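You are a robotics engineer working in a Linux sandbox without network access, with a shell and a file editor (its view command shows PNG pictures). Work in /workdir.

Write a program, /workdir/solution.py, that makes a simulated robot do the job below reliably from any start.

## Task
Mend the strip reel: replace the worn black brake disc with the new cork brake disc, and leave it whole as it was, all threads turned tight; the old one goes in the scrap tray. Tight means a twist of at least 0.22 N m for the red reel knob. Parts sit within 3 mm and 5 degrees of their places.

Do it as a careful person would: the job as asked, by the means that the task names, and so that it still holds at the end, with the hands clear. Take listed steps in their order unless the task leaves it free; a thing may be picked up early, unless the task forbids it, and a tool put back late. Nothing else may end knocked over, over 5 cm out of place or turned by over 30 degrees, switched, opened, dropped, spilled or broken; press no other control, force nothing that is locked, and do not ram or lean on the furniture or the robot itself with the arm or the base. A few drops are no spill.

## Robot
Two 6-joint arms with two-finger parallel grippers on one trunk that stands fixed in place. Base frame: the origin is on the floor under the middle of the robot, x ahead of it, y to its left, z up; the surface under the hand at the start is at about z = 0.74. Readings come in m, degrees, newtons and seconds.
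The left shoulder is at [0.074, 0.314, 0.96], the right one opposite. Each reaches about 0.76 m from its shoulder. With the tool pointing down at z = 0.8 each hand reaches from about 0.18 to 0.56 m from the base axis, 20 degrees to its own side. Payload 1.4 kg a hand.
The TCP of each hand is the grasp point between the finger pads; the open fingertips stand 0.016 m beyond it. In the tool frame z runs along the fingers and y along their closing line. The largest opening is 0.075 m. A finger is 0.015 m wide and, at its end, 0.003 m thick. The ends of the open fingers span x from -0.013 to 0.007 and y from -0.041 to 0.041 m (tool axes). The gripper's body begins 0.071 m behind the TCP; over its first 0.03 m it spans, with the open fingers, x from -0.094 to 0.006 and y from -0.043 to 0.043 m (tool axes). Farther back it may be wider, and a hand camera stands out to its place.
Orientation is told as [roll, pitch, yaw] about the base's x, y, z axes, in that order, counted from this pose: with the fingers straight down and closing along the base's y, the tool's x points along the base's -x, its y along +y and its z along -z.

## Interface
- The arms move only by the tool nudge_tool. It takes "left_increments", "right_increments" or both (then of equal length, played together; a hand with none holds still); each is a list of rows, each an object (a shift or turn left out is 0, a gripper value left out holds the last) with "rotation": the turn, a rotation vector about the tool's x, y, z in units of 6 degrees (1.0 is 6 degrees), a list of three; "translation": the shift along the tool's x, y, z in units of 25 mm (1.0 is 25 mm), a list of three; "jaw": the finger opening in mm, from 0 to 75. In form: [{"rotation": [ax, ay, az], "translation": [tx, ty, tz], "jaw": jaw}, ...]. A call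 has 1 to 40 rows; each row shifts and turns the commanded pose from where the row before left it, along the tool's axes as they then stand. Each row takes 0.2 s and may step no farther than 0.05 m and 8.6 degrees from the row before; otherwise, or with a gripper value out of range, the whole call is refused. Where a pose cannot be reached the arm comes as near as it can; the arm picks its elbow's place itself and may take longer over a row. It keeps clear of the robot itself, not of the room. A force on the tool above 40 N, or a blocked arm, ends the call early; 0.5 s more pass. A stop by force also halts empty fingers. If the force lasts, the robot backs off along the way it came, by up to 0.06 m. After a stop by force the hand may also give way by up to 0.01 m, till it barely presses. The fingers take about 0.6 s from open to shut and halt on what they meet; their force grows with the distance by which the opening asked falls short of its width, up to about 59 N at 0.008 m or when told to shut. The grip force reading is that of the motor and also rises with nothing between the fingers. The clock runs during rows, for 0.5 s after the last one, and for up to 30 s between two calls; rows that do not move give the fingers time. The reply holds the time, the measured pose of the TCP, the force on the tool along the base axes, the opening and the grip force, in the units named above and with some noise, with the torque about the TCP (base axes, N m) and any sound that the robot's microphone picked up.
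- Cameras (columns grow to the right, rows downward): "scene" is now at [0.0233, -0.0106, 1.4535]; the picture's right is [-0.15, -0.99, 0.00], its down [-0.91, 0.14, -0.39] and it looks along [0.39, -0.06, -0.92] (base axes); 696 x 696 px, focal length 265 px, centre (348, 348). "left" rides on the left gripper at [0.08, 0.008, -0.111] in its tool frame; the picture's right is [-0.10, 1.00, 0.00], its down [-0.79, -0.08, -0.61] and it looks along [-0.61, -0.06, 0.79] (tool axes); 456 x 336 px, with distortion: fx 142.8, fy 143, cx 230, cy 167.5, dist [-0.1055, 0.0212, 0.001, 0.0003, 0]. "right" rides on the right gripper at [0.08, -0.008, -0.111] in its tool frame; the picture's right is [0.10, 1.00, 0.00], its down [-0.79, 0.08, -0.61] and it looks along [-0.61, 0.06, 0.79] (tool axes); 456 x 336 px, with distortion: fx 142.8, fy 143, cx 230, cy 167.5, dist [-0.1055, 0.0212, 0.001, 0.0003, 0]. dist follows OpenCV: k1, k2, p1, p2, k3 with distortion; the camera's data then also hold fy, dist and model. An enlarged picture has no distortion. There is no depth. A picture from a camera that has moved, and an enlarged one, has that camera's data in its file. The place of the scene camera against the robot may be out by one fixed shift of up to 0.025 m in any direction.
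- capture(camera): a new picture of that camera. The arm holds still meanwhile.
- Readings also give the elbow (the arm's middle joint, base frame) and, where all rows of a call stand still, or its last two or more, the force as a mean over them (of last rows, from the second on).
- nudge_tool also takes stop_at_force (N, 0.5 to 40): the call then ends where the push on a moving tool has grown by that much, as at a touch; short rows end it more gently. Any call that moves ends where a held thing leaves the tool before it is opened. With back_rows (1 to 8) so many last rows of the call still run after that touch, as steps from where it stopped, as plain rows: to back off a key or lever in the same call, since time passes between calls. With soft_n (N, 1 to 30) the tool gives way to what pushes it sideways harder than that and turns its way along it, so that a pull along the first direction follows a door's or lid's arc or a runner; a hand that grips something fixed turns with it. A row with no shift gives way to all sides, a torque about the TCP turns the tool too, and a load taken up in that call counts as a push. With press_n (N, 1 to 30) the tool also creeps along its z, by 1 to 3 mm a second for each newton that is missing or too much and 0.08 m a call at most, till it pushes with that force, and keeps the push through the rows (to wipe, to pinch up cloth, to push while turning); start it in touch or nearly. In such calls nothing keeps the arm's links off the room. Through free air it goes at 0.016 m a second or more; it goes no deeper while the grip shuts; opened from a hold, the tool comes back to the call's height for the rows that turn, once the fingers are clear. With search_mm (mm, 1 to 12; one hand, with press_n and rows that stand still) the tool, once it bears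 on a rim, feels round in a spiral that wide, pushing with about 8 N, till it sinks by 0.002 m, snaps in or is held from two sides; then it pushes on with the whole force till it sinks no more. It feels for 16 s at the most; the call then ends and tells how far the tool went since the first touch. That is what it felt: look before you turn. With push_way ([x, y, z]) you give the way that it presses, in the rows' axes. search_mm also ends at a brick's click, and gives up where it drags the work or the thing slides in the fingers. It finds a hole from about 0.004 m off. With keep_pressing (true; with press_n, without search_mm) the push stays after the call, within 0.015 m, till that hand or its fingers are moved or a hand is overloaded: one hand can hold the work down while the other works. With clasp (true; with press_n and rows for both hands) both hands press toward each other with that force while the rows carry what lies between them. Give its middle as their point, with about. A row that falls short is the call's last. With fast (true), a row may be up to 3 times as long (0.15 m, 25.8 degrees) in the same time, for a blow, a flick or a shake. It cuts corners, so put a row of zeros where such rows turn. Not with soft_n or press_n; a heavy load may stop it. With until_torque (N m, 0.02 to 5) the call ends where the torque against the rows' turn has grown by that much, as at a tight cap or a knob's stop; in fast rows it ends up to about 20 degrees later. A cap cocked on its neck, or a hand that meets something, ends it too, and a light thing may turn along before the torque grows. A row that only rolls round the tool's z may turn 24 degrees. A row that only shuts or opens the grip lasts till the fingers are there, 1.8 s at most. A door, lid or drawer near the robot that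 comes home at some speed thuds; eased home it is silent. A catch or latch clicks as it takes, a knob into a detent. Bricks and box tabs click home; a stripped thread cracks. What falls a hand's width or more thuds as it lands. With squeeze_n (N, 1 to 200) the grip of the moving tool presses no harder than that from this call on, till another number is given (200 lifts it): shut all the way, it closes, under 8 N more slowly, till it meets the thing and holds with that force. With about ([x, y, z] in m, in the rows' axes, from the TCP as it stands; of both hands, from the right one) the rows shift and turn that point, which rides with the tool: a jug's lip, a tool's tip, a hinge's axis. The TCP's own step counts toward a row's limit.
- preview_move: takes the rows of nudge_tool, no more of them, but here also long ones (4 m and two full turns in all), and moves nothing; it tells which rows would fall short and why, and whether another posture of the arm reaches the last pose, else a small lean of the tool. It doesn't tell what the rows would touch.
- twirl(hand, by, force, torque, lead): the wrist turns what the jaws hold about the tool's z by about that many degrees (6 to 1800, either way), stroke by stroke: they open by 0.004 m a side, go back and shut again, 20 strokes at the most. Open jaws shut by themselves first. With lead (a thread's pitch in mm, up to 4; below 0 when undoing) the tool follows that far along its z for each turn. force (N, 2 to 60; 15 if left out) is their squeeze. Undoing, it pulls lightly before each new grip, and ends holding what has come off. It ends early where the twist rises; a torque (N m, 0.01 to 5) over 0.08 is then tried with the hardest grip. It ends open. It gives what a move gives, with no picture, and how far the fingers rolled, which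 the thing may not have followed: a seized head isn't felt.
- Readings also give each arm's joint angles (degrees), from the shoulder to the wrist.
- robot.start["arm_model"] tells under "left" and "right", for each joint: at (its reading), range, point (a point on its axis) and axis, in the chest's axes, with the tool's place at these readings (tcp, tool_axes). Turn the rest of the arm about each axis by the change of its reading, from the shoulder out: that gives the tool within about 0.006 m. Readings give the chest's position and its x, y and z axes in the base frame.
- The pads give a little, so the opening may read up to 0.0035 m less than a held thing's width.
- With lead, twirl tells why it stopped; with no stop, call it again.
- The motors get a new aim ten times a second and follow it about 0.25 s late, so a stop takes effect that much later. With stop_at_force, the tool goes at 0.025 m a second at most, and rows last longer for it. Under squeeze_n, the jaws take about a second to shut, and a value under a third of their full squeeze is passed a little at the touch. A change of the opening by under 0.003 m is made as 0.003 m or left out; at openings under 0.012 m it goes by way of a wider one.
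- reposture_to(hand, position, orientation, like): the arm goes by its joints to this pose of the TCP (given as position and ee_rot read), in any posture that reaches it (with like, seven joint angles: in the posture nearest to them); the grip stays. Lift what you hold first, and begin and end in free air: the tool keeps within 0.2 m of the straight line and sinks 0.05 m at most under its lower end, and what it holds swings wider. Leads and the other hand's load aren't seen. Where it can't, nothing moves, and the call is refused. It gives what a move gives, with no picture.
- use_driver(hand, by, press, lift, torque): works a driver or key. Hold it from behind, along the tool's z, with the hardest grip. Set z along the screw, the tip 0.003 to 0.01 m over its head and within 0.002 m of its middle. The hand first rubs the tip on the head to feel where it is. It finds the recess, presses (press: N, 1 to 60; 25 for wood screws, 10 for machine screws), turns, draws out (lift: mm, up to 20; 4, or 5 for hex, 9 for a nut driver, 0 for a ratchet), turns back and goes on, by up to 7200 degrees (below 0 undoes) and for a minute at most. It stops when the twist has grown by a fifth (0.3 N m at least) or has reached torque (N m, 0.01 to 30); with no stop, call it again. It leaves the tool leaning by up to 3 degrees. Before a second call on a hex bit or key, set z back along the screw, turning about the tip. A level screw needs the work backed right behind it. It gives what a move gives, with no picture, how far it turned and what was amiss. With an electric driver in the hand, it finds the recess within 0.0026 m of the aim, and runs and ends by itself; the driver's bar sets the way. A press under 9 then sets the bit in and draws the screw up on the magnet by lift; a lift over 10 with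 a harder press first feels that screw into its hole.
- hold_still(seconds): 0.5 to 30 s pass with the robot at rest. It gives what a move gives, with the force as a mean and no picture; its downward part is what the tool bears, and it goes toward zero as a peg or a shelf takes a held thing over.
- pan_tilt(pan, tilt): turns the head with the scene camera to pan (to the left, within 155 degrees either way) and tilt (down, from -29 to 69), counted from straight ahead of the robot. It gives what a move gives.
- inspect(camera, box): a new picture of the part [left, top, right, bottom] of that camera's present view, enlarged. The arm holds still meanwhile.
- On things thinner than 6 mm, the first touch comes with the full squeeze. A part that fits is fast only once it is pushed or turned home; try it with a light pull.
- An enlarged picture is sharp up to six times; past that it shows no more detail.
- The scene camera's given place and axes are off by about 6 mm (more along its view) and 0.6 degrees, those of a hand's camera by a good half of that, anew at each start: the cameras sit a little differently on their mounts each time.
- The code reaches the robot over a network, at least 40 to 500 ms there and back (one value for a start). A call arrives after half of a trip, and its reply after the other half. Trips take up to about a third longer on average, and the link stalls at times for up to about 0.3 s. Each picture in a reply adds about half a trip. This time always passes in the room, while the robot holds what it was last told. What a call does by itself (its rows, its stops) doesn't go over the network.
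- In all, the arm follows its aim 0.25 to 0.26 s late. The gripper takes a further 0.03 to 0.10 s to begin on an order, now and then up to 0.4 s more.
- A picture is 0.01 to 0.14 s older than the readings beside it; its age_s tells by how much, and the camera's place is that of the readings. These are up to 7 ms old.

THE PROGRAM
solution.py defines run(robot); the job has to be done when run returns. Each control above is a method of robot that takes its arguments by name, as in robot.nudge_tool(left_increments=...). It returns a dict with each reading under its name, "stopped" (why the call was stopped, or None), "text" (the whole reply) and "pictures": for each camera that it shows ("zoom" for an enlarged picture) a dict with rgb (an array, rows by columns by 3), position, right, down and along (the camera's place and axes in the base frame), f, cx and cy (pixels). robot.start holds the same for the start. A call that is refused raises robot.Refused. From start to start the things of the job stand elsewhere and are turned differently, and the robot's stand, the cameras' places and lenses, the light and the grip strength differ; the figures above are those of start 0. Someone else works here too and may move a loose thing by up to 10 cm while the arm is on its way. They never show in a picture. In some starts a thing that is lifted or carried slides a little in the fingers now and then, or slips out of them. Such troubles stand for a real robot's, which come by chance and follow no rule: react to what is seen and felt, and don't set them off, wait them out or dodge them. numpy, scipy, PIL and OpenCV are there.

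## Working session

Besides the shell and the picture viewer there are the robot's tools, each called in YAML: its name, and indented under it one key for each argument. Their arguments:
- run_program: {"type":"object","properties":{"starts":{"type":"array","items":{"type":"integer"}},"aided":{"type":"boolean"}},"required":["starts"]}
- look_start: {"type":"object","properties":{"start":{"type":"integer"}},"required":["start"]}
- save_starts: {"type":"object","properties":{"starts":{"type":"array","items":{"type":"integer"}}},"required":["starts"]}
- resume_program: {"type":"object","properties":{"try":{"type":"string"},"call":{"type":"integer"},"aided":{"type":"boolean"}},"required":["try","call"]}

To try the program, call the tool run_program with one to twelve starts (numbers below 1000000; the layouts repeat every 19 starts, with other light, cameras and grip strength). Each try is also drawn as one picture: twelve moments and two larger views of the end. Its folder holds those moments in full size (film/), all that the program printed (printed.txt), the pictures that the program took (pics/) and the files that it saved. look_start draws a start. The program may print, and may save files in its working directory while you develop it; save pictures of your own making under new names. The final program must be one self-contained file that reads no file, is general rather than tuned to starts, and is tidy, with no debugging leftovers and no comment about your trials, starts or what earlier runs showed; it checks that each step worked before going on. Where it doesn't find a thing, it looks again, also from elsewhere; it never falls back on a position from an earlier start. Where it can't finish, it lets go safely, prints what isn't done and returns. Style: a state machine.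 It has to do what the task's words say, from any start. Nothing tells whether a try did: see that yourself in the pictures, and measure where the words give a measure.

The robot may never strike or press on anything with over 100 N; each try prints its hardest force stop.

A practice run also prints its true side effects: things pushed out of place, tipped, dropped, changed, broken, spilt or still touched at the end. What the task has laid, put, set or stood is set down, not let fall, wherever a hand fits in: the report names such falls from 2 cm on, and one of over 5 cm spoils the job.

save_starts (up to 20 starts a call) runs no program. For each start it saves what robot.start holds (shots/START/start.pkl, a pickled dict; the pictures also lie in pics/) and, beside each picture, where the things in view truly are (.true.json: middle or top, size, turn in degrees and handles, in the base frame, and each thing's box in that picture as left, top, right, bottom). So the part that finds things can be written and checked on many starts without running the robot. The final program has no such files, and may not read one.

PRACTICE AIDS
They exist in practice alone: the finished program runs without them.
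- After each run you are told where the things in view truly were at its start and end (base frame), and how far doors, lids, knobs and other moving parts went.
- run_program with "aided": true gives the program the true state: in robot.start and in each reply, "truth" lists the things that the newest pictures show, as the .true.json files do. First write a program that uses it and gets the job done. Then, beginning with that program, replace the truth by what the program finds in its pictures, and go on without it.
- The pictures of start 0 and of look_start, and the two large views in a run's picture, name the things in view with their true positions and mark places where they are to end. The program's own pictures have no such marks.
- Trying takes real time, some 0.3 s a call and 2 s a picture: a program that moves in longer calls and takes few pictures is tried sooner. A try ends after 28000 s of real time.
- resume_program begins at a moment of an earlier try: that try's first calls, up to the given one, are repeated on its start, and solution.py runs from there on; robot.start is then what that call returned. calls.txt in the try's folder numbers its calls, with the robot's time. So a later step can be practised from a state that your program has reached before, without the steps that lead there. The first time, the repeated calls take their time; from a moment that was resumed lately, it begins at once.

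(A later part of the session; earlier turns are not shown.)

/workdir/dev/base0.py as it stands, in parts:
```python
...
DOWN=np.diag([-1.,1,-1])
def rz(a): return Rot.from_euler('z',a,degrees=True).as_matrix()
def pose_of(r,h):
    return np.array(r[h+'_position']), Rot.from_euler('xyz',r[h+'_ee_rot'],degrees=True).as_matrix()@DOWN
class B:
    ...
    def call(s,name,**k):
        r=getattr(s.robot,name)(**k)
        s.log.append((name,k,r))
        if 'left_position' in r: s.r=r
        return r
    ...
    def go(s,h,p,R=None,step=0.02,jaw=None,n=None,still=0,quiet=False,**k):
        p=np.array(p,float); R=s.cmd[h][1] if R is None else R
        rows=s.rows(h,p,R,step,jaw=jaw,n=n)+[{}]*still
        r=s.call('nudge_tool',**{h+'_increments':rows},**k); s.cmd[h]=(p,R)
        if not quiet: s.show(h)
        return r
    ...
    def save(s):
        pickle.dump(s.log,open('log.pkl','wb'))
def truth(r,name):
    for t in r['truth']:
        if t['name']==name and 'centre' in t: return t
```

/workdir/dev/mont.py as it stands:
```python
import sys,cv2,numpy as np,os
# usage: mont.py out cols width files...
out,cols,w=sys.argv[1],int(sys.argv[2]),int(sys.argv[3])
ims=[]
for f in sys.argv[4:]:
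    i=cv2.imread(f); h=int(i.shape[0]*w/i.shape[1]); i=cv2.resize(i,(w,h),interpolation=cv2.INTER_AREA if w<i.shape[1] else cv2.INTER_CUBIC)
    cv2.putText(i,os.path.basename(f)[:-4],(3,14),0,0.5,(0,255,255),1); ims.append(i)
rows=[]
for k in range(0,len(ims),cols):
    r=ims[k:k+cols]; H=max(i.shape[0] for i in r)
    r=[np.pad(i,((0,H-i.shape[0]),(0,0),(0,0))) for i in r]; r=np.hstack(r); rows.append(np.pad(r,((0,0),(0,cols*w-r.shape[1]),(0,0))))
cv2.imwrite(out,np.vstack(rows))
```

View /workdir/v/a.png

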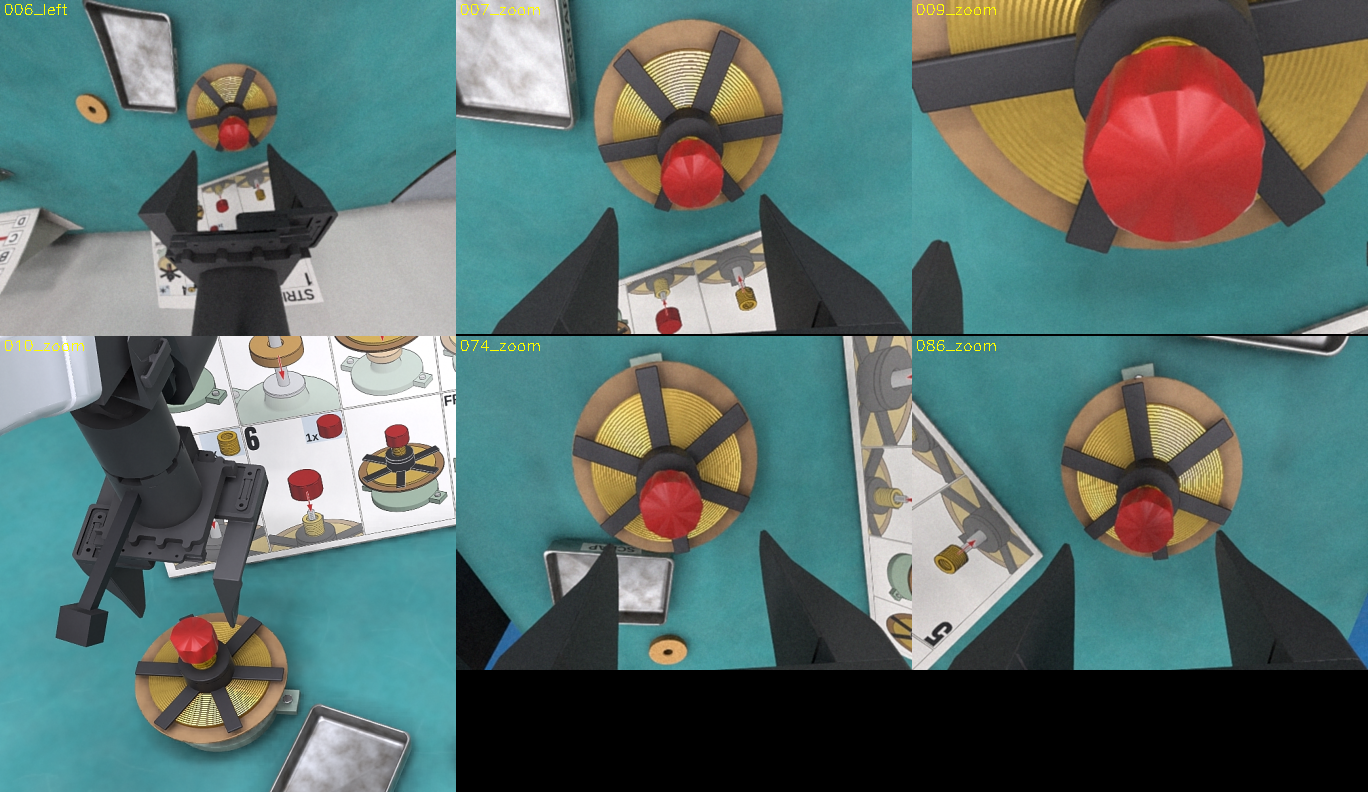

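```bash
cd /workdir; cat dev/base0.py > solution.py; cat >> solution.py <<'EOF'
import cv2
def box_for(r,h,cam_in_tool,pts,lens):
    p,R=pose_of(r,h); cp,cA=cam_in_tool
    q=(np.array(pts)-(p+R@cp))@(R@cA.T)
    K=np.array([[lens['f'],0,lens['cx']],[0,lens['fy'],lens['cy']],[0,0,1]])
    uv=cv2.projectPoints(q,np.zeros(3),np.zeros(3),K,np.array(lens['dist']))[0].reshape(-1,2)
    lo=np.maximum(uv.min(0),0); hi=np.minimum(uv.max(0),[455,335])
    return [int(lo[0]),int(lo[1]),int(hi[0])+1,int(hi[1])+1]
def ring(c,r): 
    a=np.linspace(0,6.28,16); return np.array(c)+r*np.c_[np.cos(a),np.sin(a),0*a]
def run(robot):
    b=B(robot); st=robot.start
    k=np.array(truth(robot.start,'red reel knob')['centre'])
    cams={}
    for h in('left','right'):
        p,R=pose_of(st,h); pic=st['pictures'][h]
        cams[h]=(R.T@(pic['position']-p),np.array([pic['right'],pic['down'],pic['along']])@R)
    b.go('right',[0.3,-0.33,0.93],DOWN,quiet=True)
    b.go('left',[0.3,0.36,0.93],DOWN,quiet=True)
    for h in('left','right'):
        p=b.cmd[h][0].copy(); p[2]=0.84; b.go(h,p,quiet=True)
        for jaw in(75,40,8,75):
            b.go(h,p,jaw=jaw,still=4,quiet=True)
            pp,R=pose_of(b.r,h); w=jaw/2000+0.012
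            b.call('inspect',camera=h,box=box_for(b.r,h,cams[h],[pp+R@np.array([x,y,z]) for x in(-0.02,0.02) for y in(-w,w) for z in(-0.02,0.02)],st['pictures'][h]))
        p[2]=0.92; b.go(h,p,quiet=True)
    h='left'
    b.call('inspect',camera='scene',box=[0,0,696,696])
    for d,yaw in [([0,0,.05],0),([0,0,.03],0),([0.02,0,.05],0),([-0.04,0,.05],0),([0,0.05,.05],0),([0,0,.05],0),([0,-0.05,.05],0),([0,0,.05],0),([0,0,.05],-45),([0,0,.05],-90),([0,0,.05],-45),([0,0,.05],0),([0,0,.05],45),([0,0,.05],80),([0,0,.05],45),([0,0,.05],0),([-0.08,0.13,.05],0),([-0.08,0.13,-.03],0)]:
        b.go(h,k+d,rz(yaw)@DOWN,quiet=True)
        b.call('inspect',camera=h,box=box_for(b.r,h,cams[h],np.r_[ring([k[0],k[1],0.789],0.085),ring(k+[0,0,0.01],0.03)],st['pictures'][h]))
    b.save()
EOF
```

```text
(no output)
```

run_program:
  starts: [2,7,8,9,12,18]
  aided: true

```text
start 2: the program ran to its end; ended at 74 s after 59 calls; force stops 0; side effects: none; picture: runs/004_start2/film.png
truly, at the start (base frame, m): new cork brake disc middle [0.251, -0.21, 0.745], turned 169.0 degrees; brass coil reel middle [0.377, 0.18, 0.799], turned -90.0 degrees; black star keeper middle [0.377, 0.18, 0.806], turned -90.0 degrees; yellow brake spring middle [0.377, 0.18, 0.828], turned -90.0 degrees; red reel knob middle [0.377, 0.18, 0.848], turned -90.0 degrees; scrap tray top [0.313, 0.005, 0.744], turned -14.0 degrees; scrap tray middle [0.313, 0.005, 0.752], turned -14.0 degrees; strip reel leaflet middle [0.624, 0.152, 0.873], turned -77.0 degrees
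truly, at the end (base frame, m): new cork brake disc middle [0.251, -0.21, 0.745], turned 169.0 degrees; brass coil reel middle [0.377, 0.18, 0.799], turned -90.0 degrees; black star keeper middle [0.377, 0.18, 0.806], turned -90.0 degrees; yellow brake spring middle [0.377, 0.18, 0.828], turned -90.0 degrees; red reel knob middle [0.377, 0.18, 0.848], turned -90.0 degrees; scrap tray top [0.313, 0.005, 0.744], turned -14.0 degrees; yellow plug middle [0.285, -0.492, 0.747], turned 0.0 degrees; white plug middle [0.201, -0.492, 0.747], turned 0.0 degrees; scrap tray middle [0.313, 0.005, 0.752], turned -14.0 degrees; strip reel leaflet middle [0.624, 0.152, 0.873], turned -77.0 degrees

start 7: the program ran to its end; ended at 58 s after 59 calls; force stops 0; side effects: none; picture: runs/004_start7/film.png
truly, at the start (base frame, m): new cork brake disc middle [0.341, 0.068, 0.745], turned 25.0 degrees; brass coil reel middle [0.427, 0.23, 0.799], turned -90.0 degrees; black star keeper middle [0.427, 0.23, 0.806], turned -90.0 degrees; red reel knob middle [0.427, 0.23, 0.848], turned -90.0 degrees; scrap tray top [0.325, -0.104, 0.744], turned -135.0 degrees; yellow plug middle [0.335, -0.442, 0.747], turned 1.0 degrees; scrap tray middle [0.325, -0.104, 0.752], turned -135.0 degrees; white plug middle [0.251, -0.442, 0.747], turned 1.0 degrees; strip reel leaflet middle [0.678, 0.181, 0.873], turned -85.0 degrees
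truly, at the end (base frame, m): new cork brake disc middle [0.341, 0.068, 0.745], turned 25.0 degrees; brass coil reel middle [0.427, 0.23, 0.799], turned -90.0 degrees; black star keeper middle [0.427, 0.23, 0.806], turned -90.0 degrees; yellow brake spring middle [0.427, 0.23, 0.828], turned -90.0 degrees; red reel knob middle [0.427, 0.23, 0.848], turned -90.0 degrees; scrap tray top [0.325, -0.104, 0.744], turned -135.0 degrees; yellow plug middle [0.335, -0.442, 0.747], turned 1.0 degrees; white plug middle [0.251, -0.442, 0.747], turned 1.0 degrees; scrap tray middle [0.325, -0.104, 0.752], turned -135.0 degrees; strip reel leaflet middle [0.678, 0.181, 0.873], turned -85.0 degrees

start 8: the program ran to its end; ended at 60 s after 59 calls; force stops 0; side effects: none; picture: runs/004_start8/film.png
truly, at the start (base frame, m): new cork brake disc middle [0.377, 0.041, 0.745], turned -113.0 degrees; brass coil reel middle [0.377, 0.18, 0.799], turned -90.0 degrees; black star keeper middle [0.377, 0.18, 0.806], turned -90.0 degrees; red reel knob middle [0.377, 0.18, 0.848], turned -90.0 degrees; scrap tray top [0.342, -0.108, 0.744], turned 110.0 degrees; scrap tray middle [0.342, -0.108, 0.752], turned 110.0 degrees; yellow plug middle [0.285, -0.492, 0.747], turned 1.0 degrees; strip reel leaflet middle [0.648, 0.224, 0.873], turned -105.0 degrees
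truly, at the end (base frame, m): new cork brake disc middle [0.377, 0.041, 0.745], turned -113.0 degrees; brass coil reel middle [0.377, 0.18, 0.799], turned -90.0 degrees; black star keeper middle [0.377, 0.18, 0.806], turned -90.0 degrees; yellow brake spring middle [0.377, 0.18, 0.828], turned -90.0 degrees; red reel knob middle [0.377, 0.18, 0.848], turned -90.0 degrees; scrap tray top [0.342, -0.108, 0.744], turned 110.0 degrees; yellow plug middle [0.285, -0.492, 0.747], turned 1.0 degrees; white plug middle [0.201, -0.492, 0.747], turned 1.0 degrees; scrap tray middle [0.342, -0.108, 0.752], turned 110.0 degrees; strip reel leaflet middle [0.648, 0.224, 0.873], turned -105.0 degrees

start 9: the program ran to its end; ended at 77 s after 59 calls; force stops 0; side effects: none; picture: runs/004_start9/film.png
truly, at the start (base frame, m): new cork brake disc middle [0.358, -0.157, 0.745], turned -4.0 degrees; brass coil reel middle [0.377, 0.13, 0.799], turned -90.0 degrees; black star keeper middle [0.377, 0.13, 0.806], turned -90.0 degrees; yellow brake spring middle [0.377, 0.13, 0.828], turned -90.0 degrees; red reel knob middle [0.377, 0.13, 0.848], turned -90.0 degrees; scrap tray top [0.344, -0.035, 0.744], turned -27.0 degrees; scrap tray middle [0.344, -0.035, 0.752], turned -27.0 degrees; strip reel leaflet middle [0.605, 0.212, 0.873], turned -81.0 degrees
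truly, at the end (base frame, m): new cork brake disc middle [0.358, -0.157, 0.745], turned -4.0 degrees; brass coil reel middle [0.377, 0.13, 0.799], turned -90.0 degrees; black star keeper middle [0.377, 0.13, 0.806], turned -90.0 degrees; yellow brake spring middle [0.377, 0.13, 0.828], turned -90.0 degrees; red reel knob middle [0.377, 0.13, 0.848], turned -90.0 degrees; scrap tray top [0.344, -0.035, 0.744], turned -27.0 degrees; yellow plug middle [0.285, -0.542, 0.747], turned 0.0 degrees; white plug middle [0.201, -0.542, 0.747], turned 0.0 degrees; strip reel leaflet middle [0.605, 0.212, 0.873], turned -81.0 degrees; scrap tray middle [0.344, -0.035, 0.752], turned -27.0 degrees

start 12: the program ran to its end; ended at 68 s after 59 calls; force stops 0; side effects: none; picture: runs/004_start12/film.png
truly, at the start (base frame, m): new cork brake disc middle [0.423, 0.061, 0.745], turned 81.0 degrees; brass coil reel middle [0.377, 0.18, 0.799], turned -90.0 degrees; black star keeper middle [0.377, 0.18, 0.806], turned -90.0 degrees; yellow brake spring middle [0.377, 0.18, 0.828], turned -90.0 degrees; red reel knob middle [0.377, 0.18, 0.848], turned -90.0 degrees; scrap tray top [0.266, 0.038, 0.744], turned -80.0 degrees; scrap tray middle [0.266, 0.038, 0.752], turned -80.0 degrees; strip reel leaflet middle [0.62, 0.229, 0.873], turned -98.0 degrees
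truly, at the end (base frame, m): new cork brake disc middle [0.423, 0.061, 0.745], turned 81.0 degrees; brass coil reel middle [0.377, 0.18, 0.799], turned -90.0 degrees; black star keeper middle [0.377, 0.18, 0.806], turned -90.0 degrees; yellow brake spring middle [0.377, 0.18, 0.828], turned -90.0 degrees; red reel knob middle [0.377, 0.18, 0.848], turned -90.0 degrees; scrap tray top [0.266, 0.038, 0.744], turned -80.0 degrees; yellow plug middle [0.285, -0.492, 0.747], turned 0.0 degrees; white plug middle [0.201, -0.492, 0.747], turned 0.0 degrees; scrap tray middle [0.266, 0.038, 0.752], turned -80.0 degrees; strip reel leaflet middle [0.62, 0.229, 0.873], turned -98.0 degrees

start 18: the program ran to its end; ended at 85 s after 59 calls; force stops 0; side effects: none; picture: runs/004_start18/film.png
truly, at the start (base frame, m): new cork brake disc middle [0.378, -0.027, 0.745], turned 42.0 degrees; brass coil reel middle [0.427, 0.23, 0.799], turned -90.0 degrees; black star keeper middle [0.427, 0.23, 0.806], turned -90.0 degrees; yellow brake spring middle [0.427, 0.23, 0.828], turned -90.0 degrees; red reel knob middle [0.427, 0.23, 0.848], turned -90.0 degrees; scrap tray top [0.341, 0.108, 0.744], turned 163.0 degrees; yellow plug middle [0.335, -0.442, 0.747], turned 1.0 degrees; white plug middle [0.251, -0.442, 0.747], turned 1.0 degrees; scrap tray middle [0.341, 0.108, 0.752], turned 163.0 degrees
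truly, at the end (base frame, m): new cork brake disc middle [0.378, -0.027, 0.745], turned 42.0 degrees; brass coil reel middle [0.427, 0.23, 0.799], turned -90.0 degrees; black star keeper middle [0.427, 0.23, 0.806], turned -90.0 degrees; yellow brake spring middle [0.427, 0.23, 0.828], turned -90.0 degrees; red reel knob middle [0.427, 0.23, 0.848], turned -90.0 degrees; scrap tray top [0.341, 0.108, 0.744], turned 163.0 degrees; yellow plug middle [0.335, -0.442, 0.747], turned 1.0 degrees; white plug middle [0.251, -0.442, 0.747], turned 1.0 degrees; scrap tray middle [0.341, 0.108, 0.752], turned 163.0 degrees; strip reel leaflet middle [0.72, 0.138, 0.873], turned -74.0 degrees
```

```bash
cd /workdir; ls runs; d=$(ls -d runs/* | tail -1); cd $d/pics; python3 /workdir/dev/mont.py /workdir/v/a.png 3 456 $(ls *zoom.png | head -9)
```

```text
002_start18
003_start18
004_start12
004_start18
004_start2
004_start7
004_start8
004_start9
```

View /workdir/v/a.png

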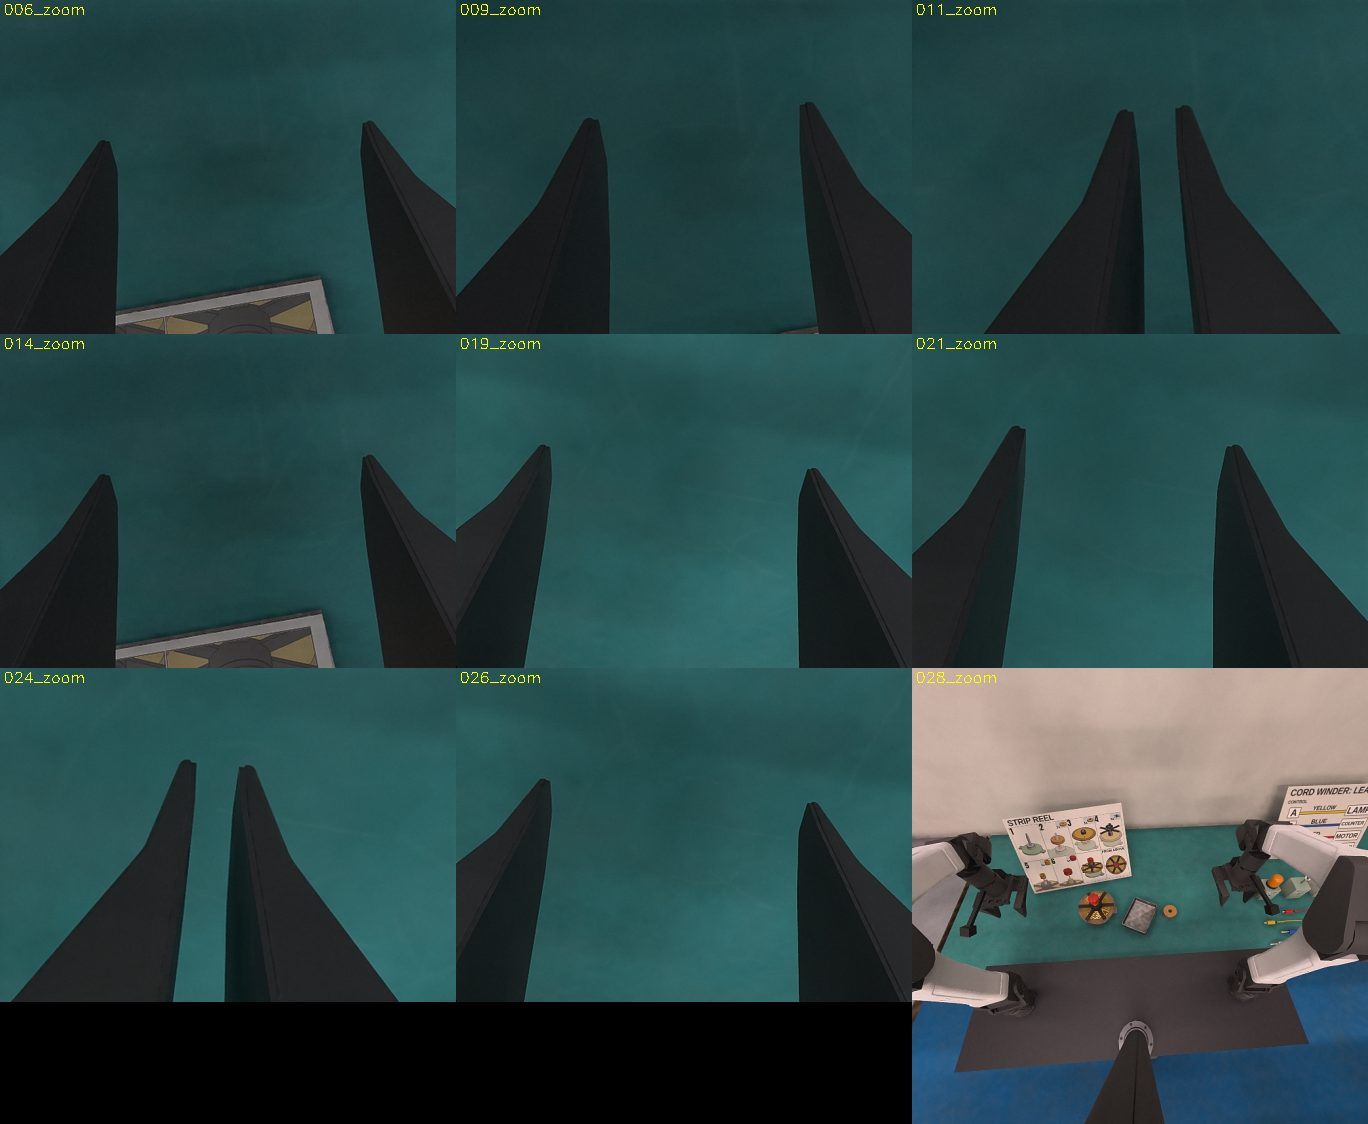

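```bash
cd /workdir; cat > dev/vis.py <<'EOF'
import cv2
import numpy as np
from scipy.ndimage import gaussian_filter1d
from scipy.spatial.transform import Rotation

MM = 1e-3
UP = np.array([0.0, 0.0, 1.0])
DOWN = np.diag([-1.0, 1.0, -1.0])


def unit(v):
    return v / np.linalg.norm(v, axis=-1, keepdims=True)


def rot(vector):
    return Rotation.from_rotvec(vector).as_matrix()


def spin(degrees):
    return rot(UP * np.radians(degrees))


def swing(a, b):
    """The smallest rotation that takes direction a to direction b."""
    axis = np.cross(a, b)
    sine = np.linalg.norm(axis)
    return np.eye(3) if sine < 1e-9 else rot(axis / sine * np.arctan2(sine, a @ b))


def angle(a, b):
    return np.degrees(np.arctan2(np.linalg.norm(np.cross(a, b)), a @ b))


class Pose:
    def __init__(self, p, R=None):
        self.p = np.array(p, float)
        self.R = np.eye(3) if R is None else np.array(R, float)

    def __matmul__(self, other):
        return Pose(self.p + self.R @ other.p, self.R @ other.R)

    def inv(self):
        return Pose(-self.R.T @ self.p, self.R.T)

    def apply(self, points):
        return np.asarray(points) @ self.R.T + self.p

    def shifted(self, by):
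        return Pose(self.p + by, self.R)

    @property
    def axis(self):
        return self.R[:, 2]


class View:
    """An undistorted picture with its camera."""

    def __init__(self, picture):
        self.rgb = picture["rgb"].astype(np.float32)
        axes = np.array([picture["right"], picture["down"], picture["along"]]).T
        self.camera = Pose(picture["position"], Rotation.from_matrix(axes).as_matrix())
        self.f = picture["f"]
        self.centre = np.array([picture["cx"], picture["cy"]]) - 0.5
        self.free = np.ones(self.rgb.shape[:2], np.uint8)
        self.maps = {}

    def project(self, points):
        q = (points - self.camera.p) @ self.camera.R
        return q[..., :2] / np.maximum(q[..., 2:], 1e-3) * self.f + self.centre

    def rays(self, uv):
        q = (np.asarray(uv, float) - self.centre) / self.f
        return np.concatenate([q, np.ones_like(q[..., :1])], -1) @ self.camera.R.T

    def on_plane(self, uv, z):
        rays = self.rays(uv)
        return self.camera.p + rays * (z - self.camera.p[2]) / rays[..., 2:]

    def scale(self, point):
        """Pixels to a metre at this point."""
        return self.f / max((point - self.camera.p) @ self.camera.axis, 0.02)

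    def shows(self, uv, margin=3):
        h, w = self.free.shape
        ij = np.rint(uv).astype(int)
        inside = (ij >= margin).all(-1) & (ij[..., 0] < w - margin) & (ij[..., 1] < h - margin)
        return inside & (self.free[np.clip(ij[..., 1], 0, h - 1), np.clip(ij[..., 0], 0, w - 1)] > 0)

    def map(self, name):
        """A colour measure that is high on one kind of surface, whatever the light."""
        if name not in self.maps:
            r, g, b = cv2.split(cv2.GaussianBlur(self.rgb, (0, 0), 0.7))
            total = r + g + b + 25
            self.maps[name] = {
                "warm": lambda: 4.0 * (r - g) / total,
                "red": lambda: 2.5 * np.maximum((r - g) / total, 0.1),
                "yellow": lambda: 3.0 * (np.minimum(r, g) - b) / total,
                "dark": lambda: -np.log(np.maximum(r, g) + 12),
                "light": lambda: np.log(r + 12),
            }[name]()
        return self.maps[name]


def sample(image, uv):
    uv = uv.astype(np.float32)
    flat = uv.reshape(uv.shape[0], -1, 2)
    out = cv2.remap(image, flat[..., 0], flat[..., 1], cv2.INTER_LINEAR, borderMode=cv2.BORDER_REPLICATE)
    return out.reshape(uv.shape[:-1] + image.shape[2:])


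class Shape:
    """The edges of an upright part, in mm, with the origin in the middle of its foot."""

    def __init__(self):
        self.edges, self.solids = [], []

    def rim(self, colour, r, z, half=0, hole=False, count=None):
        """A circle: all of it, the half towards the camera (1) or the other half (-1)."""
        def points(eye):
            a = np.linspace(0, 2 * np.pi, count or int(np.clip(3 * r, 40, 160)), endpoint=False)
            out = np.c_[np.cos(a), np.sin(a), 0 * a]
            out = out[half * (out @ eye - r) >= 0]
            return out * r + UP * z, np.cross(UP, out), -out if hole else out
        self.edges.append((colour, points))
        return self

    def wall(self, colour, r, z0, z1):
        def points(eye):
            far = np.hypot(*eye[:2])
            a = np.arctan2(eye[1], eye[0]) + np.array([-1, 1]) * np.arccos(min(r / far, 1))
            z = np.arange(z0 + 1, z1 - 0.9, 2.0) if far > 1.3 * r else np.zeros(0)
            out = np.repeat(np.c_[np.cos(a), np.sin(a), 0 * a], len(z), 0)
            return out * r + np.outer(np.tile(z, 2), UP), 0 * out + UP, out
        self.edges.append((colour, points))
        return self

    def line(self, colour, a, b, out, step=3.0):
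        a, b = np.array(a, float), np.array(b, float)
        count = max(2, int(np.linalg.norm(b - a) / step))
        p = a + np.outer((np.arange(count) + 0.5) / count, b - a)
        self.edges.append((colour, lambda eye: (p, 0 * p + unit(b - a), 0 * p + out)))
        return self

    def solid(self, r, z0, z1):
        self.solids.append((r, z0, z1))
        return self

    def drum(self, colour, r, z0, z1):
        """The outline of a cylinder."""
        return self.rim(colour, r, z1, -1).rim(colour, r, z0, 1).wall(colour, r, z0, z1).solid(r, z0, z1)

    def hides(self, points, eye):
        hidden = np.zeros(len(points), bool)
        ray = eye - points
        nearest = -(points[:, :2] * ray[:, :2]).sum(1) / (ray[:, :2] ** 2).sum(1)
        for r, z0, z1 in self.solids:
            t0, t1 = (np.maximum((z - points[:, 2]) / ray[:, 2], 0) for z in (z0, z1))
            across = points[:, :2] + np.clip(nearest, t0, t1)[:, None] * ray[:, :2]
            hidden |= (t1 > 0.004) & (np.linalg.norm(across, axis=1) < r - 0.3)
        return hidden

    def outline(self, view, pose):
        """The edge points in sight, with their normals in the picture and their colour measures."""
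        eye = pose.inv().apply(view.camera.p) / MM
        found = [make(eye) for _, make in self.edges]
        points, along, out = (np.concatenate(x) for x in zip(*found))
        edge = np.repeat(np.arange(len(found)), [len(x[0]) for x in found])
        uv, ahead, aside = (view.project(pose.apply(p * MM)) for p in (points, points + 0.1 * along, points + 0.1 * out))
        normal = unit((ahead - uv)[:, ::-1] * [1, -1] + 1e-12)
        normal *= np.sign((normal * (aside - uv)).sum(1))[:, None]
        keep = view.shows(uv) & ~self.hides(points, eye)
        return points[keep] * MM, uv[keep], normal[keep], edge[keep]


def find_edges(view, shape, uv, normal, edge, reach):
    """How far along each normal the expected change of colour lies, and how strong it is."""
    t = np.arange(-np.ceil(reach) - 3, np.ceil(reach) + 3.1, 0.5)
    side = normal[:, ::-1] * [1, -1]
    grid = (uv[:, None, None] + t[:, None, None] * normal[:, None, None]
            + np.array([-1.2, 0, 1.2])[:, None] * side[:, None, None])
    colours = np.array([c for c, _ in shape.edges])[edge]
    profile = np.zeros(grid.shape[:2], np.float32)
    for colour in set(colours):
        profile[colours == colour] = sample(view.map(colour), grid[colours == colour]).mean(2)
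    fall = -8 * gaussian_filter1d(profile, 1.6, axis=1, order=1)
    best = np.argmax(np.minimum(fall, 0.6 + 0.1 * fall) * np.exp(-0.5 * (t / reach) ** 2) * (abs(t) <= reach), 1)
    rows = np.arange(len(uv))
    strength = fall[rows, best]
    rgb = sample(view.rgb, grid).mean(2)
    change = np.linalg.norm(gaussian_filter1d(rgb, 1.6, axis=1, order=1), axis=2)
    peak = np.argmax(change * (abs(t - t[best][:, None]) <= 1.6), 1).clip(1, len(t) - 2)
    a, b, c = (change[rows, peak + k] for k in (-1, 0, 1))
    strength[(b < a) | (b < c)] = 0
    return t[peak] + 0.25 * (a - c) / np.minimum(a - 2 * b + c, -1e-6), strength


def nudged(pose, x):
    return Pose(pose.p + x[:3] * MM, rot(np.radians(x[3:])) @ pose.R)


def refine(view, shape, pose, loose=(30, 30, 30, 5, 5, 0), prior=None, reaches=(3, 2, 1.2, 0.8, 0.6)):
    """Fit a shape to the picture's edges; loose tells how far (mm, degrees) it may be from the prior."""
    prior = prior or pose
    stiff = 1 / np.maximum(loose, 1e-3)
    x = np.r_[(pose.p - prior.p) / MM, np.degrees(Rotation.from_matrix(pose.R @ prior.R.T).as_rotvec())]
    share = 0.0
    for reach in reaches:
        pose = nudged(prior, x)
        points, uv, normal, edge = shape.outline(view, pose)
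        if len(points) < 12:
            return pose, 0.0
        reach = max(2.0, reach * MM * view.scale(pose.p))
        offset, strength = find_edges(view, shape, uv, normal, edge, reach)
        seen = (normal * uv).sum(1) + offset
        trust = np.clip((strength - 0.06) / 0.15, 0, 1)

        def misses(y):
            return (normal * view.project(nudged(prior, y).apply(points))).sum(1) - seen

        for width in (0.6, 0.35, 0.22, 0.22):
            miss = misses(x)
            slope = np.stack([(misses(x + 0.01 * e) - miss) / 0.01 for e in np.eye(6)], 1)
            weight = trust / (1 + (miss / max(0.5, width * reach)) ** 2) ** 2
            x = x - np.linalg.solve(slope.T @ (slope * weight[:, None]) + np.diag(stiff ** 2),
                                    slope.T @ (weight * miss) + stiff ** 2 * x)
        share = np.mean((abs(misses(x)) < 1.3) & (trust > 0.3))
    return nudged(prior, x), share


def search(view, shape, pose, span, depth, turns=(0,)):
    """The place within span (across) and depth (up or down) at which the shape's outline shows best."""
    pixels = view.scale(pose.p)
    step = max(span / 22, 1.5 / pixels)
    blur = max(1.0, 0.6 * step * pixels)
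    across = np.arange(-span, span + step / 2, step)
    sight = unit(view.camera.p - pose.p)
    shifts = np.stack(np.meshgrid(across, across, [0.0]), -1).reshape(-1, 3)
    slopes = {}
    for colour in {c for c, _ in shape.edges}:
        image = cv2.GaussianBlur(view.map(colour), (0, 0), blur)
        slopes[colour] = np.dstack([cv2.Sobel(image, -1, 1, 0), cv2.Sobel(image, -1, 0, 1)]) * (blur * 2.5 / 8)
    best = (-1.0, pose)
    for turn in turns:
        for lift in np.linspace(-depth, depth, 2 * int(depth / 0.004) + 1):
            start = Pose(pose.p + sight * lift / sight[2], pose.R @ spin(turn))
            points, _, normal, edge = shape.outline(Unbounded(view), start)
            pick = np.linspace(0, len(points) - 1, min(len(points), 110)).astype(int)
            uv = view.project(start.apply(points[pick]) + shifts[:, None])
            colours = np.array([c for c, _ in shape.edges])[edge[pick]]
            match = np.zeros(uv.shape[:2])
            for colour in set(colours):
                own = colours == colour
                slope = sample(slopes[colour], uv[:, own])
                size = np.linalg.norm(slope, axis=2) + 1e-6
                facing = np.maximum(-(slope * normal[pick][own]).sum(2) / size, 0)
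                match[:, own] = facing ** 6 * size / (size + 0.25)
            shown = view.shows(uv)
            score = (match * shown).sum(1) / np.maximum(shown.sum(1), 0.6 * len(pick))
            if score.max() > best[0]:
                best = (score.max(), start.shifted(shifts[score.argmax()]))
    return best[1]


class Unbounded:
    """A view's camera without the picture's borders."""

    def __init__(self, view):
        self.camera, self.project = view.camera, view.project

    def shows(self, uv):
        return np.ones(uv.shape[:-1], bool)
EOF
cat > dev/util.py <<'EOF'
import pickle,glob,sys,numpy as np,cv2
np.set_printoptions(precision=2,suppress=True,linewidth=200)
def draw(view,items,k=1,tag=''):
    im=cv2.resize(np.clip(view.rgb,0,255).astype(np.uint8)[...,::-1],None,fx=k,fy=k,interpolation=cv2.INTER_CUBIC).copy()
    for j,(shape,pose) in enumerate(items):
        _,uv,_,_=shape.outline(view,pose)
        for u in uv: cv2.circle(im,tuple(np.rint(((u+.5)*k-.5)*16).astype(int)),10,[(255,0,255),(255,255,0),(0,255,0),(255,255,255)][j%4],-1,cv2.LINE_AA,4)
    cv2.putText(im,tag,(3,14),0,0.45,(0,255,255),1)
    return im
def tile(ims,cols,path,w=None):
    w=w or ims[0].shape[1]
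    ims=[cv2.resize(i,(w,int(i.shape[0]*w/i.shape[1])),interpolation=cv2.INTER_AREA) if i.shape[1]!=w else i for i in ims]
    rows=[]
    for k in range(0,len(ims),cols):
        r=ims[k:k+cols]; H=max(i.shape[0] for i in r)
        r=np.hstack([np.pad(i,((0,H-i.shape[0]),(0,0),(0,0))) for i in r]); rows.append(np.pad(r,((0,0),(0,cols*w-r.shape[1]),(0,0))))
    cv2.imwrite(path,np.vstack(rows))
EOF
cat > dev/t1.py <<'EOF'
from util import *
from vis import *
import time
def tool(r,h): return Pose(r[h+'_position'],Rotation.from_euler('xyz',r[h+'_ee_rot'],degrees=True).as_matrix()@DOWN)
K={2:(.377,.18),7:(.427,.23),8:(.377,.18),9:(.377,.13),12:(.377,.18),18:(.427,.23)}
FL=Shape().drum('warm',70,0,2.5).solid(19,51,71).solid(22,8,31)
KN=Shape().drum('red',18.6,0,20)
ims=[]
for s in K:
    log=pickle.load(open(f'../runs/004_start{s}/log.pkl','rb'))
    ins=[(k,r) for n,k,r in log if n=='inspect'][9:]
    print('start',s)
    for i,(k,r) in enumerate(ins):
        v=View(r['pictures']['zoom']); true=Pose([*K[s],0.787]); t=time.time()
        p=search(v,FL,true,0.025,0.012); p,q=refine(v,FL,p)
        kn,q2=refine(v,KN,p@Pose([0,0,0.051]),loose=(9,9,9,0,0,0))
        T=tool(r,'left'); rel=(p.inv()@kn).p/MM
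        # true TCP assuming no yaw error
        tt=true.p+swing(p.axis,UP)@(T.p-p.p)
        print(i,np.array(r['left_joint angles'])[[0,1,3,4,5,6]].round(),'up',np.degrees(p.axis[:2]),'app',(p.p-true.p)/MM,'tcp err',(tt-T.p)/MM,'knob',rel,'%.2f %.2f'%(q,q2)) if s in(2,18) else None
        if i in(0,9,17) and s in (2,9): ims.append(draw(v,[(FL,p),(KN,kn)],2))
print(time.time()-t)
tile(ims,3,'../v/a.png',600)
EOF
cd dev; python3 t1.py
```

```text
start 2Traceback (most recent call last):
  File "/workdir/dev/t1.py", line 17, in <module>
    T=tool(r,'left'); rel=(p.inv()@kn).p/MM
  File "/workdir/dev/t1.py", line 4, in tool
    def tool(r,h): return Pose(r[h+'_position'],Rotation.from_euler('xyz',r[h+'_ee_rot'],degrees=True).as_matrix()@DOWN)
                               ~^^^^^^^^^^^^^^^
KeyError: 'left_position'
```

View /workdir/v/a.png

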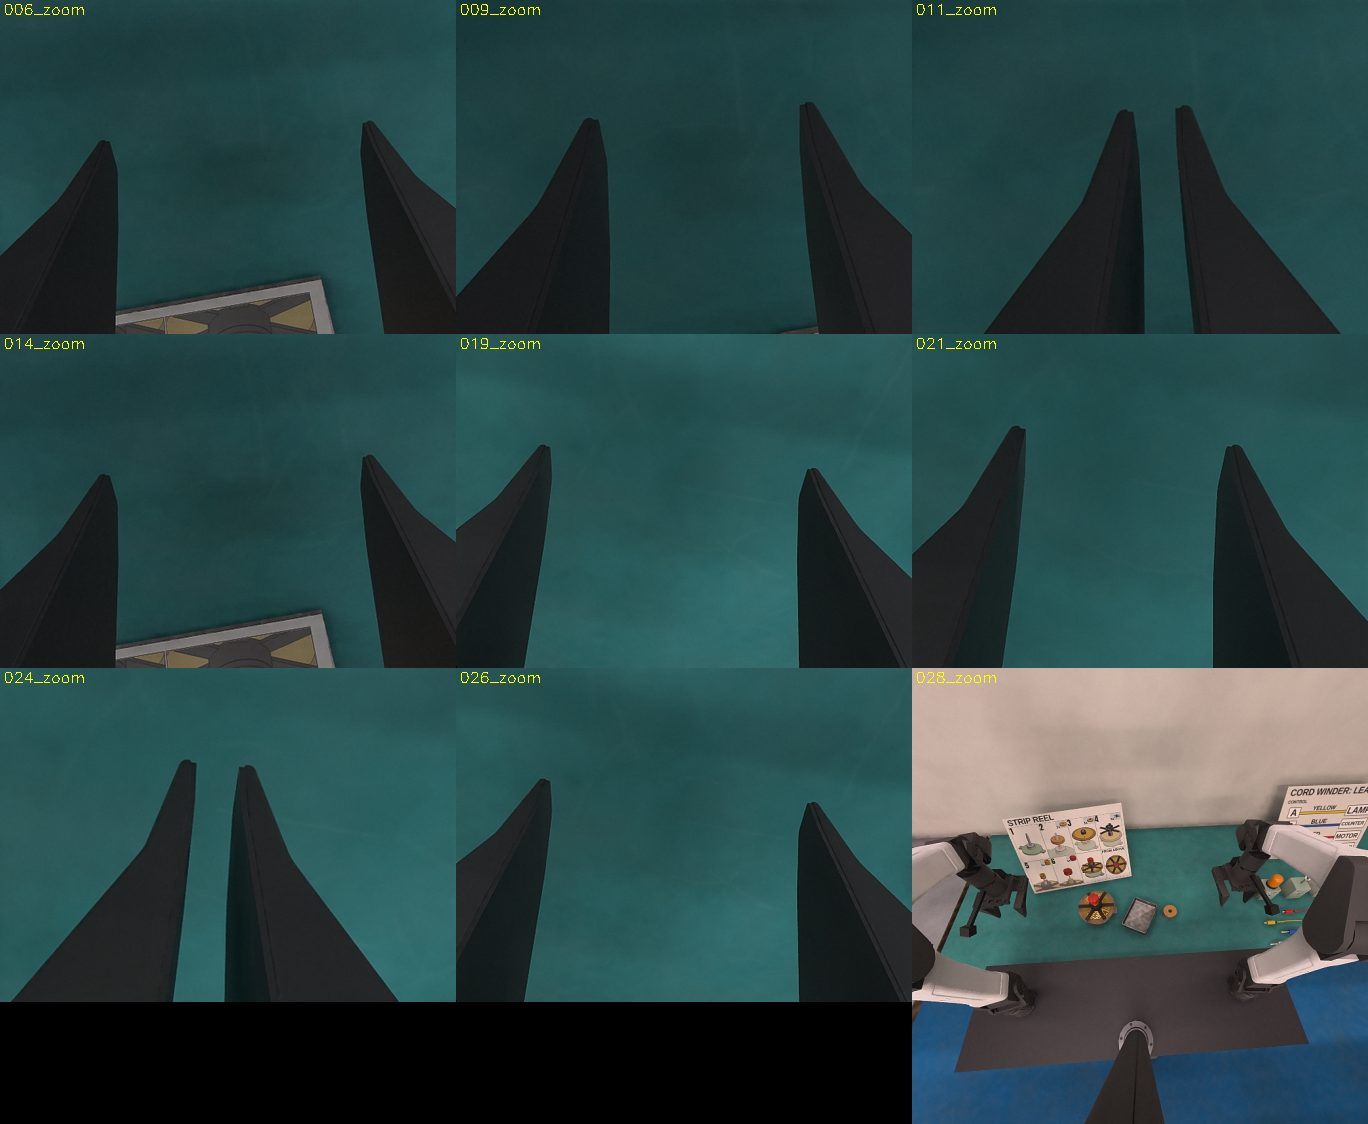

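```bash
cd /workdir/dev; python3 - <<'EOF'
s=open('t1.py').read()
s=s.replace("ins=[(k,r) for n,k,r in log if n=='inspect'][9:]","ins=[(k,{**log[j-1][2],**r}) for j,(n,k,r) in enumerate(log) if n=='inspect'][9:]")
open('t1.py','w').write(s)
EOF
python3 t1.py && echo ok
```

```text
start 2
0 [18. 26. 92. 62. 90. 18.] up [-1.79  1.52] app [ 1.6  -4.65  3.55] tcp err [ 1.77  1.79 -3.51] knob [ 2.76 -0.19 45.37] 0.91 0.61
1 [18. 27. 94. 59. 90. 18.] up [-1.82  1.49] app [ 1.47 -5.1   3.44] tcp err [ 1.36  2.79 -3.36] knob [ 1.54  0.01 47.58] 0.90 0.67
2 [18. 30. 85. 65. 90. 18.] up [-1.99  1.45] app [ 2.15 -2.94  2.95] tcp err [ 1.64  0.17 -3.61] knob [ 1.33 -0.49 47.48] 0.90 0.56
3 [ 20.  18. 102.  60.  90.  21.] up [-0.89  1.65] app [ 1.66 -6.7   5.73] tcp err [-0.03  3.66 -4.97] knob [ 3.54 -0.35 44.6 ] 0.85 0.65
4 [11. 23. 96. 61. 90. 11.] up [-1.64  0.98] app [ 1.87 -2.6   4.33] tcp err [ 1.2   0.76 -3.48] knob [ 0.92 -0.4  47.97] 0.83 0.69
5 [18. 26. 91. 62. 90. 19.] up [-1.64  1.49] app [ 1.65 -4.97  3.45] tcp err [ 1.45  2.16 -3.4 ] knob [ 2.73 -0.11 45.06] 0.91 0.63
6 [25. 30. 85. 64. 90. 25.] up [-1.66  2.14] app [ 1.93 -6.29  2.46] tcp err [ 1.21  2.23 -4.23] knob [ 2.62  0.94 45.63] 0.85 0.79
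7 [18. 26. 92. 63. 90. 19.] up [-1.83  1.56] app [ 2.5  -4.46  3.89] tcp err [ 0.91  1.56 -3.79] knob [ 1.94 -0.38 46.55] 0.91 0.73
8 [ 23.  26.  92.  63.  90. -21.] up [-1.55  1.73] app [ 2.61 -6.98  3.75] tcp err [ 0.27  3.76 -3.54] knob [ 1.45 -1.01 46.95] 0.91 0.71
9 [ 27.  21.  98.  61.  90. -62.] up [-1.48  1.89] app [ 4.22 -9.6   3.99] tcp err [-1.45  6.08 -3.67] knob [-0.68 -0.99 48.07] 0.91 0.67
10 [ 24.  26.  92.  62.  90. -22.] up [-1.6   1.69] app [ 3.72 -5.47  3.59] tcp err [-0.72  2.3  -3.42] knob [ 1.48 -1.06 46.76] 0.91 0.71
11 [18. 26. 92. 63. 90. 18.] up [-1.9   1.61] app [ 2.65 -4.32  3.61] tcp err [ 0.89  1.33 -3.5 ] knob [ 1.9  -0.5  46.94] 0.90 0.69
12 [14. 22. 98. 61. 90. 59.] up [-1.94  1.43] app [ 1.24 -4.53  4.56] tcp err [ 2.34  1.89 -4.5 ] knob [ 1.65  0.7  47.38] 0.88 0.67
13 [ 13.  16. 105.  59.  90.  93.] up [-1.91  1.32] app [ 1.1  -6.9   5.57] tcp err [ 2.4   4.49 -5.47] knob [ 0.72  3.2  44.89] 0.90 0.80
14 [14. 21. 98. 61. 90. 60.] up [-1.96  1.38] app [ 0.42 -6.36  4.52] tcp err [ 3.24  3.78 -4.48] knob [ 1.88  0.85 46.97] 0.88 0.64
15 [18. 26. 91. 62. 90. 18.] up [-1.68  1.5 ] app [ 1.3  -5.65  3.59] tcp err [ 1.86  2.83 -3.52] knob [ 1.71 -0.61 47.07] 0.91 0.68
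16 [ -2.   5. 118.  57.  90.  -2.] up [-1.55 -0.07] app [ 1.91 -1.45  8.28] tcp err [ 0.91  1.58 -6.25] knob [ 2.83 -2.19 46.61] 0.75 0.49
17 [ -2.  14. 128.  38.  90.  -2.] up [-1.89 -0.21] app [-3.23  3.05  9.72] tcp err [ 4.   -2.96 -7.67] knob [ 2.93 -2.72 47.48] 0.47 0.61
start 7
start 8
start 9
start 12
start 18
0 [10. 34. 79. 67. 90. 10.] up [5.3  0.88] app [-12.72   3.05  -3.27] tcp err [ 2.05 -4.82  3.84] knob [ 2.96 -0.25 45.13] 0.91 0.67
1 [10. 35. 82. 63. 90. 10.] up [5.44 0.86] app [-11.16   3.48  -3.36] tcp err [ 2.07 -4.92  3.92] knob [ 1.92 -0.49 47.11] 0.89 0.73
2 [ 9. 39. 71. 70. 90. 10.] up [5.01 0.77] app [-12.39   2.79  -1.57] tcp err [ 2.38 -4.33  3.82] knob [ 2.9   0.04 44.64] 0.92 0.59
3 [11. 26. 92. 62. 90. 10.] up [5.81 0.81] app [-13.01   6.17  -6.34] tcp err [ 1.33 -7.79  2.98] knob [ 3.86 -0.1  45.04] 0.89 0.76
4 [ 3. 33. 81. 66. 90.  3.] up [5.26 1.06] app [-8.19  0.67 -2.34] tcp err [-2.3  -2.78  3.5 ] knob [ 2.67 -1.01 45.7 ] 0.92 0.84
5 [10. 34. 79. 67. 90. 10.] up [5.32 0.9 ] app [-12.53   3.96  -3.46] tcp err [ 1.78 -5.78  4.06] knob [ 2.27 -0.29 45.99] 0.92 0.72
6 [16. 37. 75. 68. 90. 16.] up [5.32 0.64] app [-16.34   6.87  -3.22] tcp err [ 5.69 -8.14  3.58] knob [ 3.19  1.38 44.97] 0.88 0.81
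7 [10. 34. 79. 67. 90. 10.] up [5.31 1.01] app [-12.33   3.05  -2.74] tcp err [ 1.7  -5.08  3.26] knob [ 2.13 -0.5  46.22] 0.91 0.75
8 [ 14.  32.  81.  66.  90. -30.] up [5.36 0.22] app [-13.71   6.85  -4.15] tcp err [ 2.85 -7.29  4.81] knob [ 1.15 -1.4  46.23] 0.91 0.71
9 [ 17.  27.  90.  63.  90. -72.] up [5.24 0.  ] app [-13.11  10.17  -6.39] tcp err [  2.41 -10.18   7.07] knob [ 0.04 -2.58 45.25] 0.85 0.65
10 [ 14.  33.  81.  66.  90. -31.] up [5.31 0.29] app [-13.8    8.59  -4.  ] tcp err [ 3.05 -9.18  4.78] knob [ 1.5  -1.39 45.93] 0.91 0.67
11 [10. 34. 79. 67. 90.  9.] up [5.3 0.9] app [-12.48   4.37  -2.75] tcp err [ 1.92 -6.16  3.33] knob [ 2.3  -0.3  45.92] 0.91 0.75
12 [ 6. 30. 85. 65. 90. 51.] up [5.03 1.37] app [-9.96  1.35 -3.65] tcp err [-0.15 -4.11  3.93] knob [ 2.13  1.33 46.07] 0.85 0.81
13 [ 4. 25. 93. 62. 90. 84.] up [4.73 1.77] app [-8.63  1.23 -4.88] tcp err [-0.99 -4.82  5.09] knob [ 0.56  1.63 46.22] 0.92 0.75
14 [ 6. 30. 85. 65. 90. 51.] up [5.05 1.43] app [-10.45  -0.78  -4.05] tcp err [ 0.26 -2.11  4.57] knob [ 2.12  1.28 46.02] 0.85 0.88
15 [10. 34. 79. 67. 90. 10.] up [5.37 1.  ] app [-12.54   2.28  -3.16] tcp err [ 1.72 -4.31  3.78] knob [ 1.9  -0.6  46.56] 0.91 0.71
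16 [-10.  17. 104.  59.  90. -10.] up [5.32 1.88] app [-0.17  0.22 -5.18] tcp err [-10.42  -3.97   1.45] knob [ 2.84 -1.85 47.17] 0.65 0.43
17 [-10.  24. 114.  42.  90. -10.] up [4.67 2.02] app [ 5.1   3.08 -5.61] tcp err [-7.98 -4.33  2.97] knob [ 4.56 -2.72 48.57] 0.47 0.64
0.2708597183227539
ok
```

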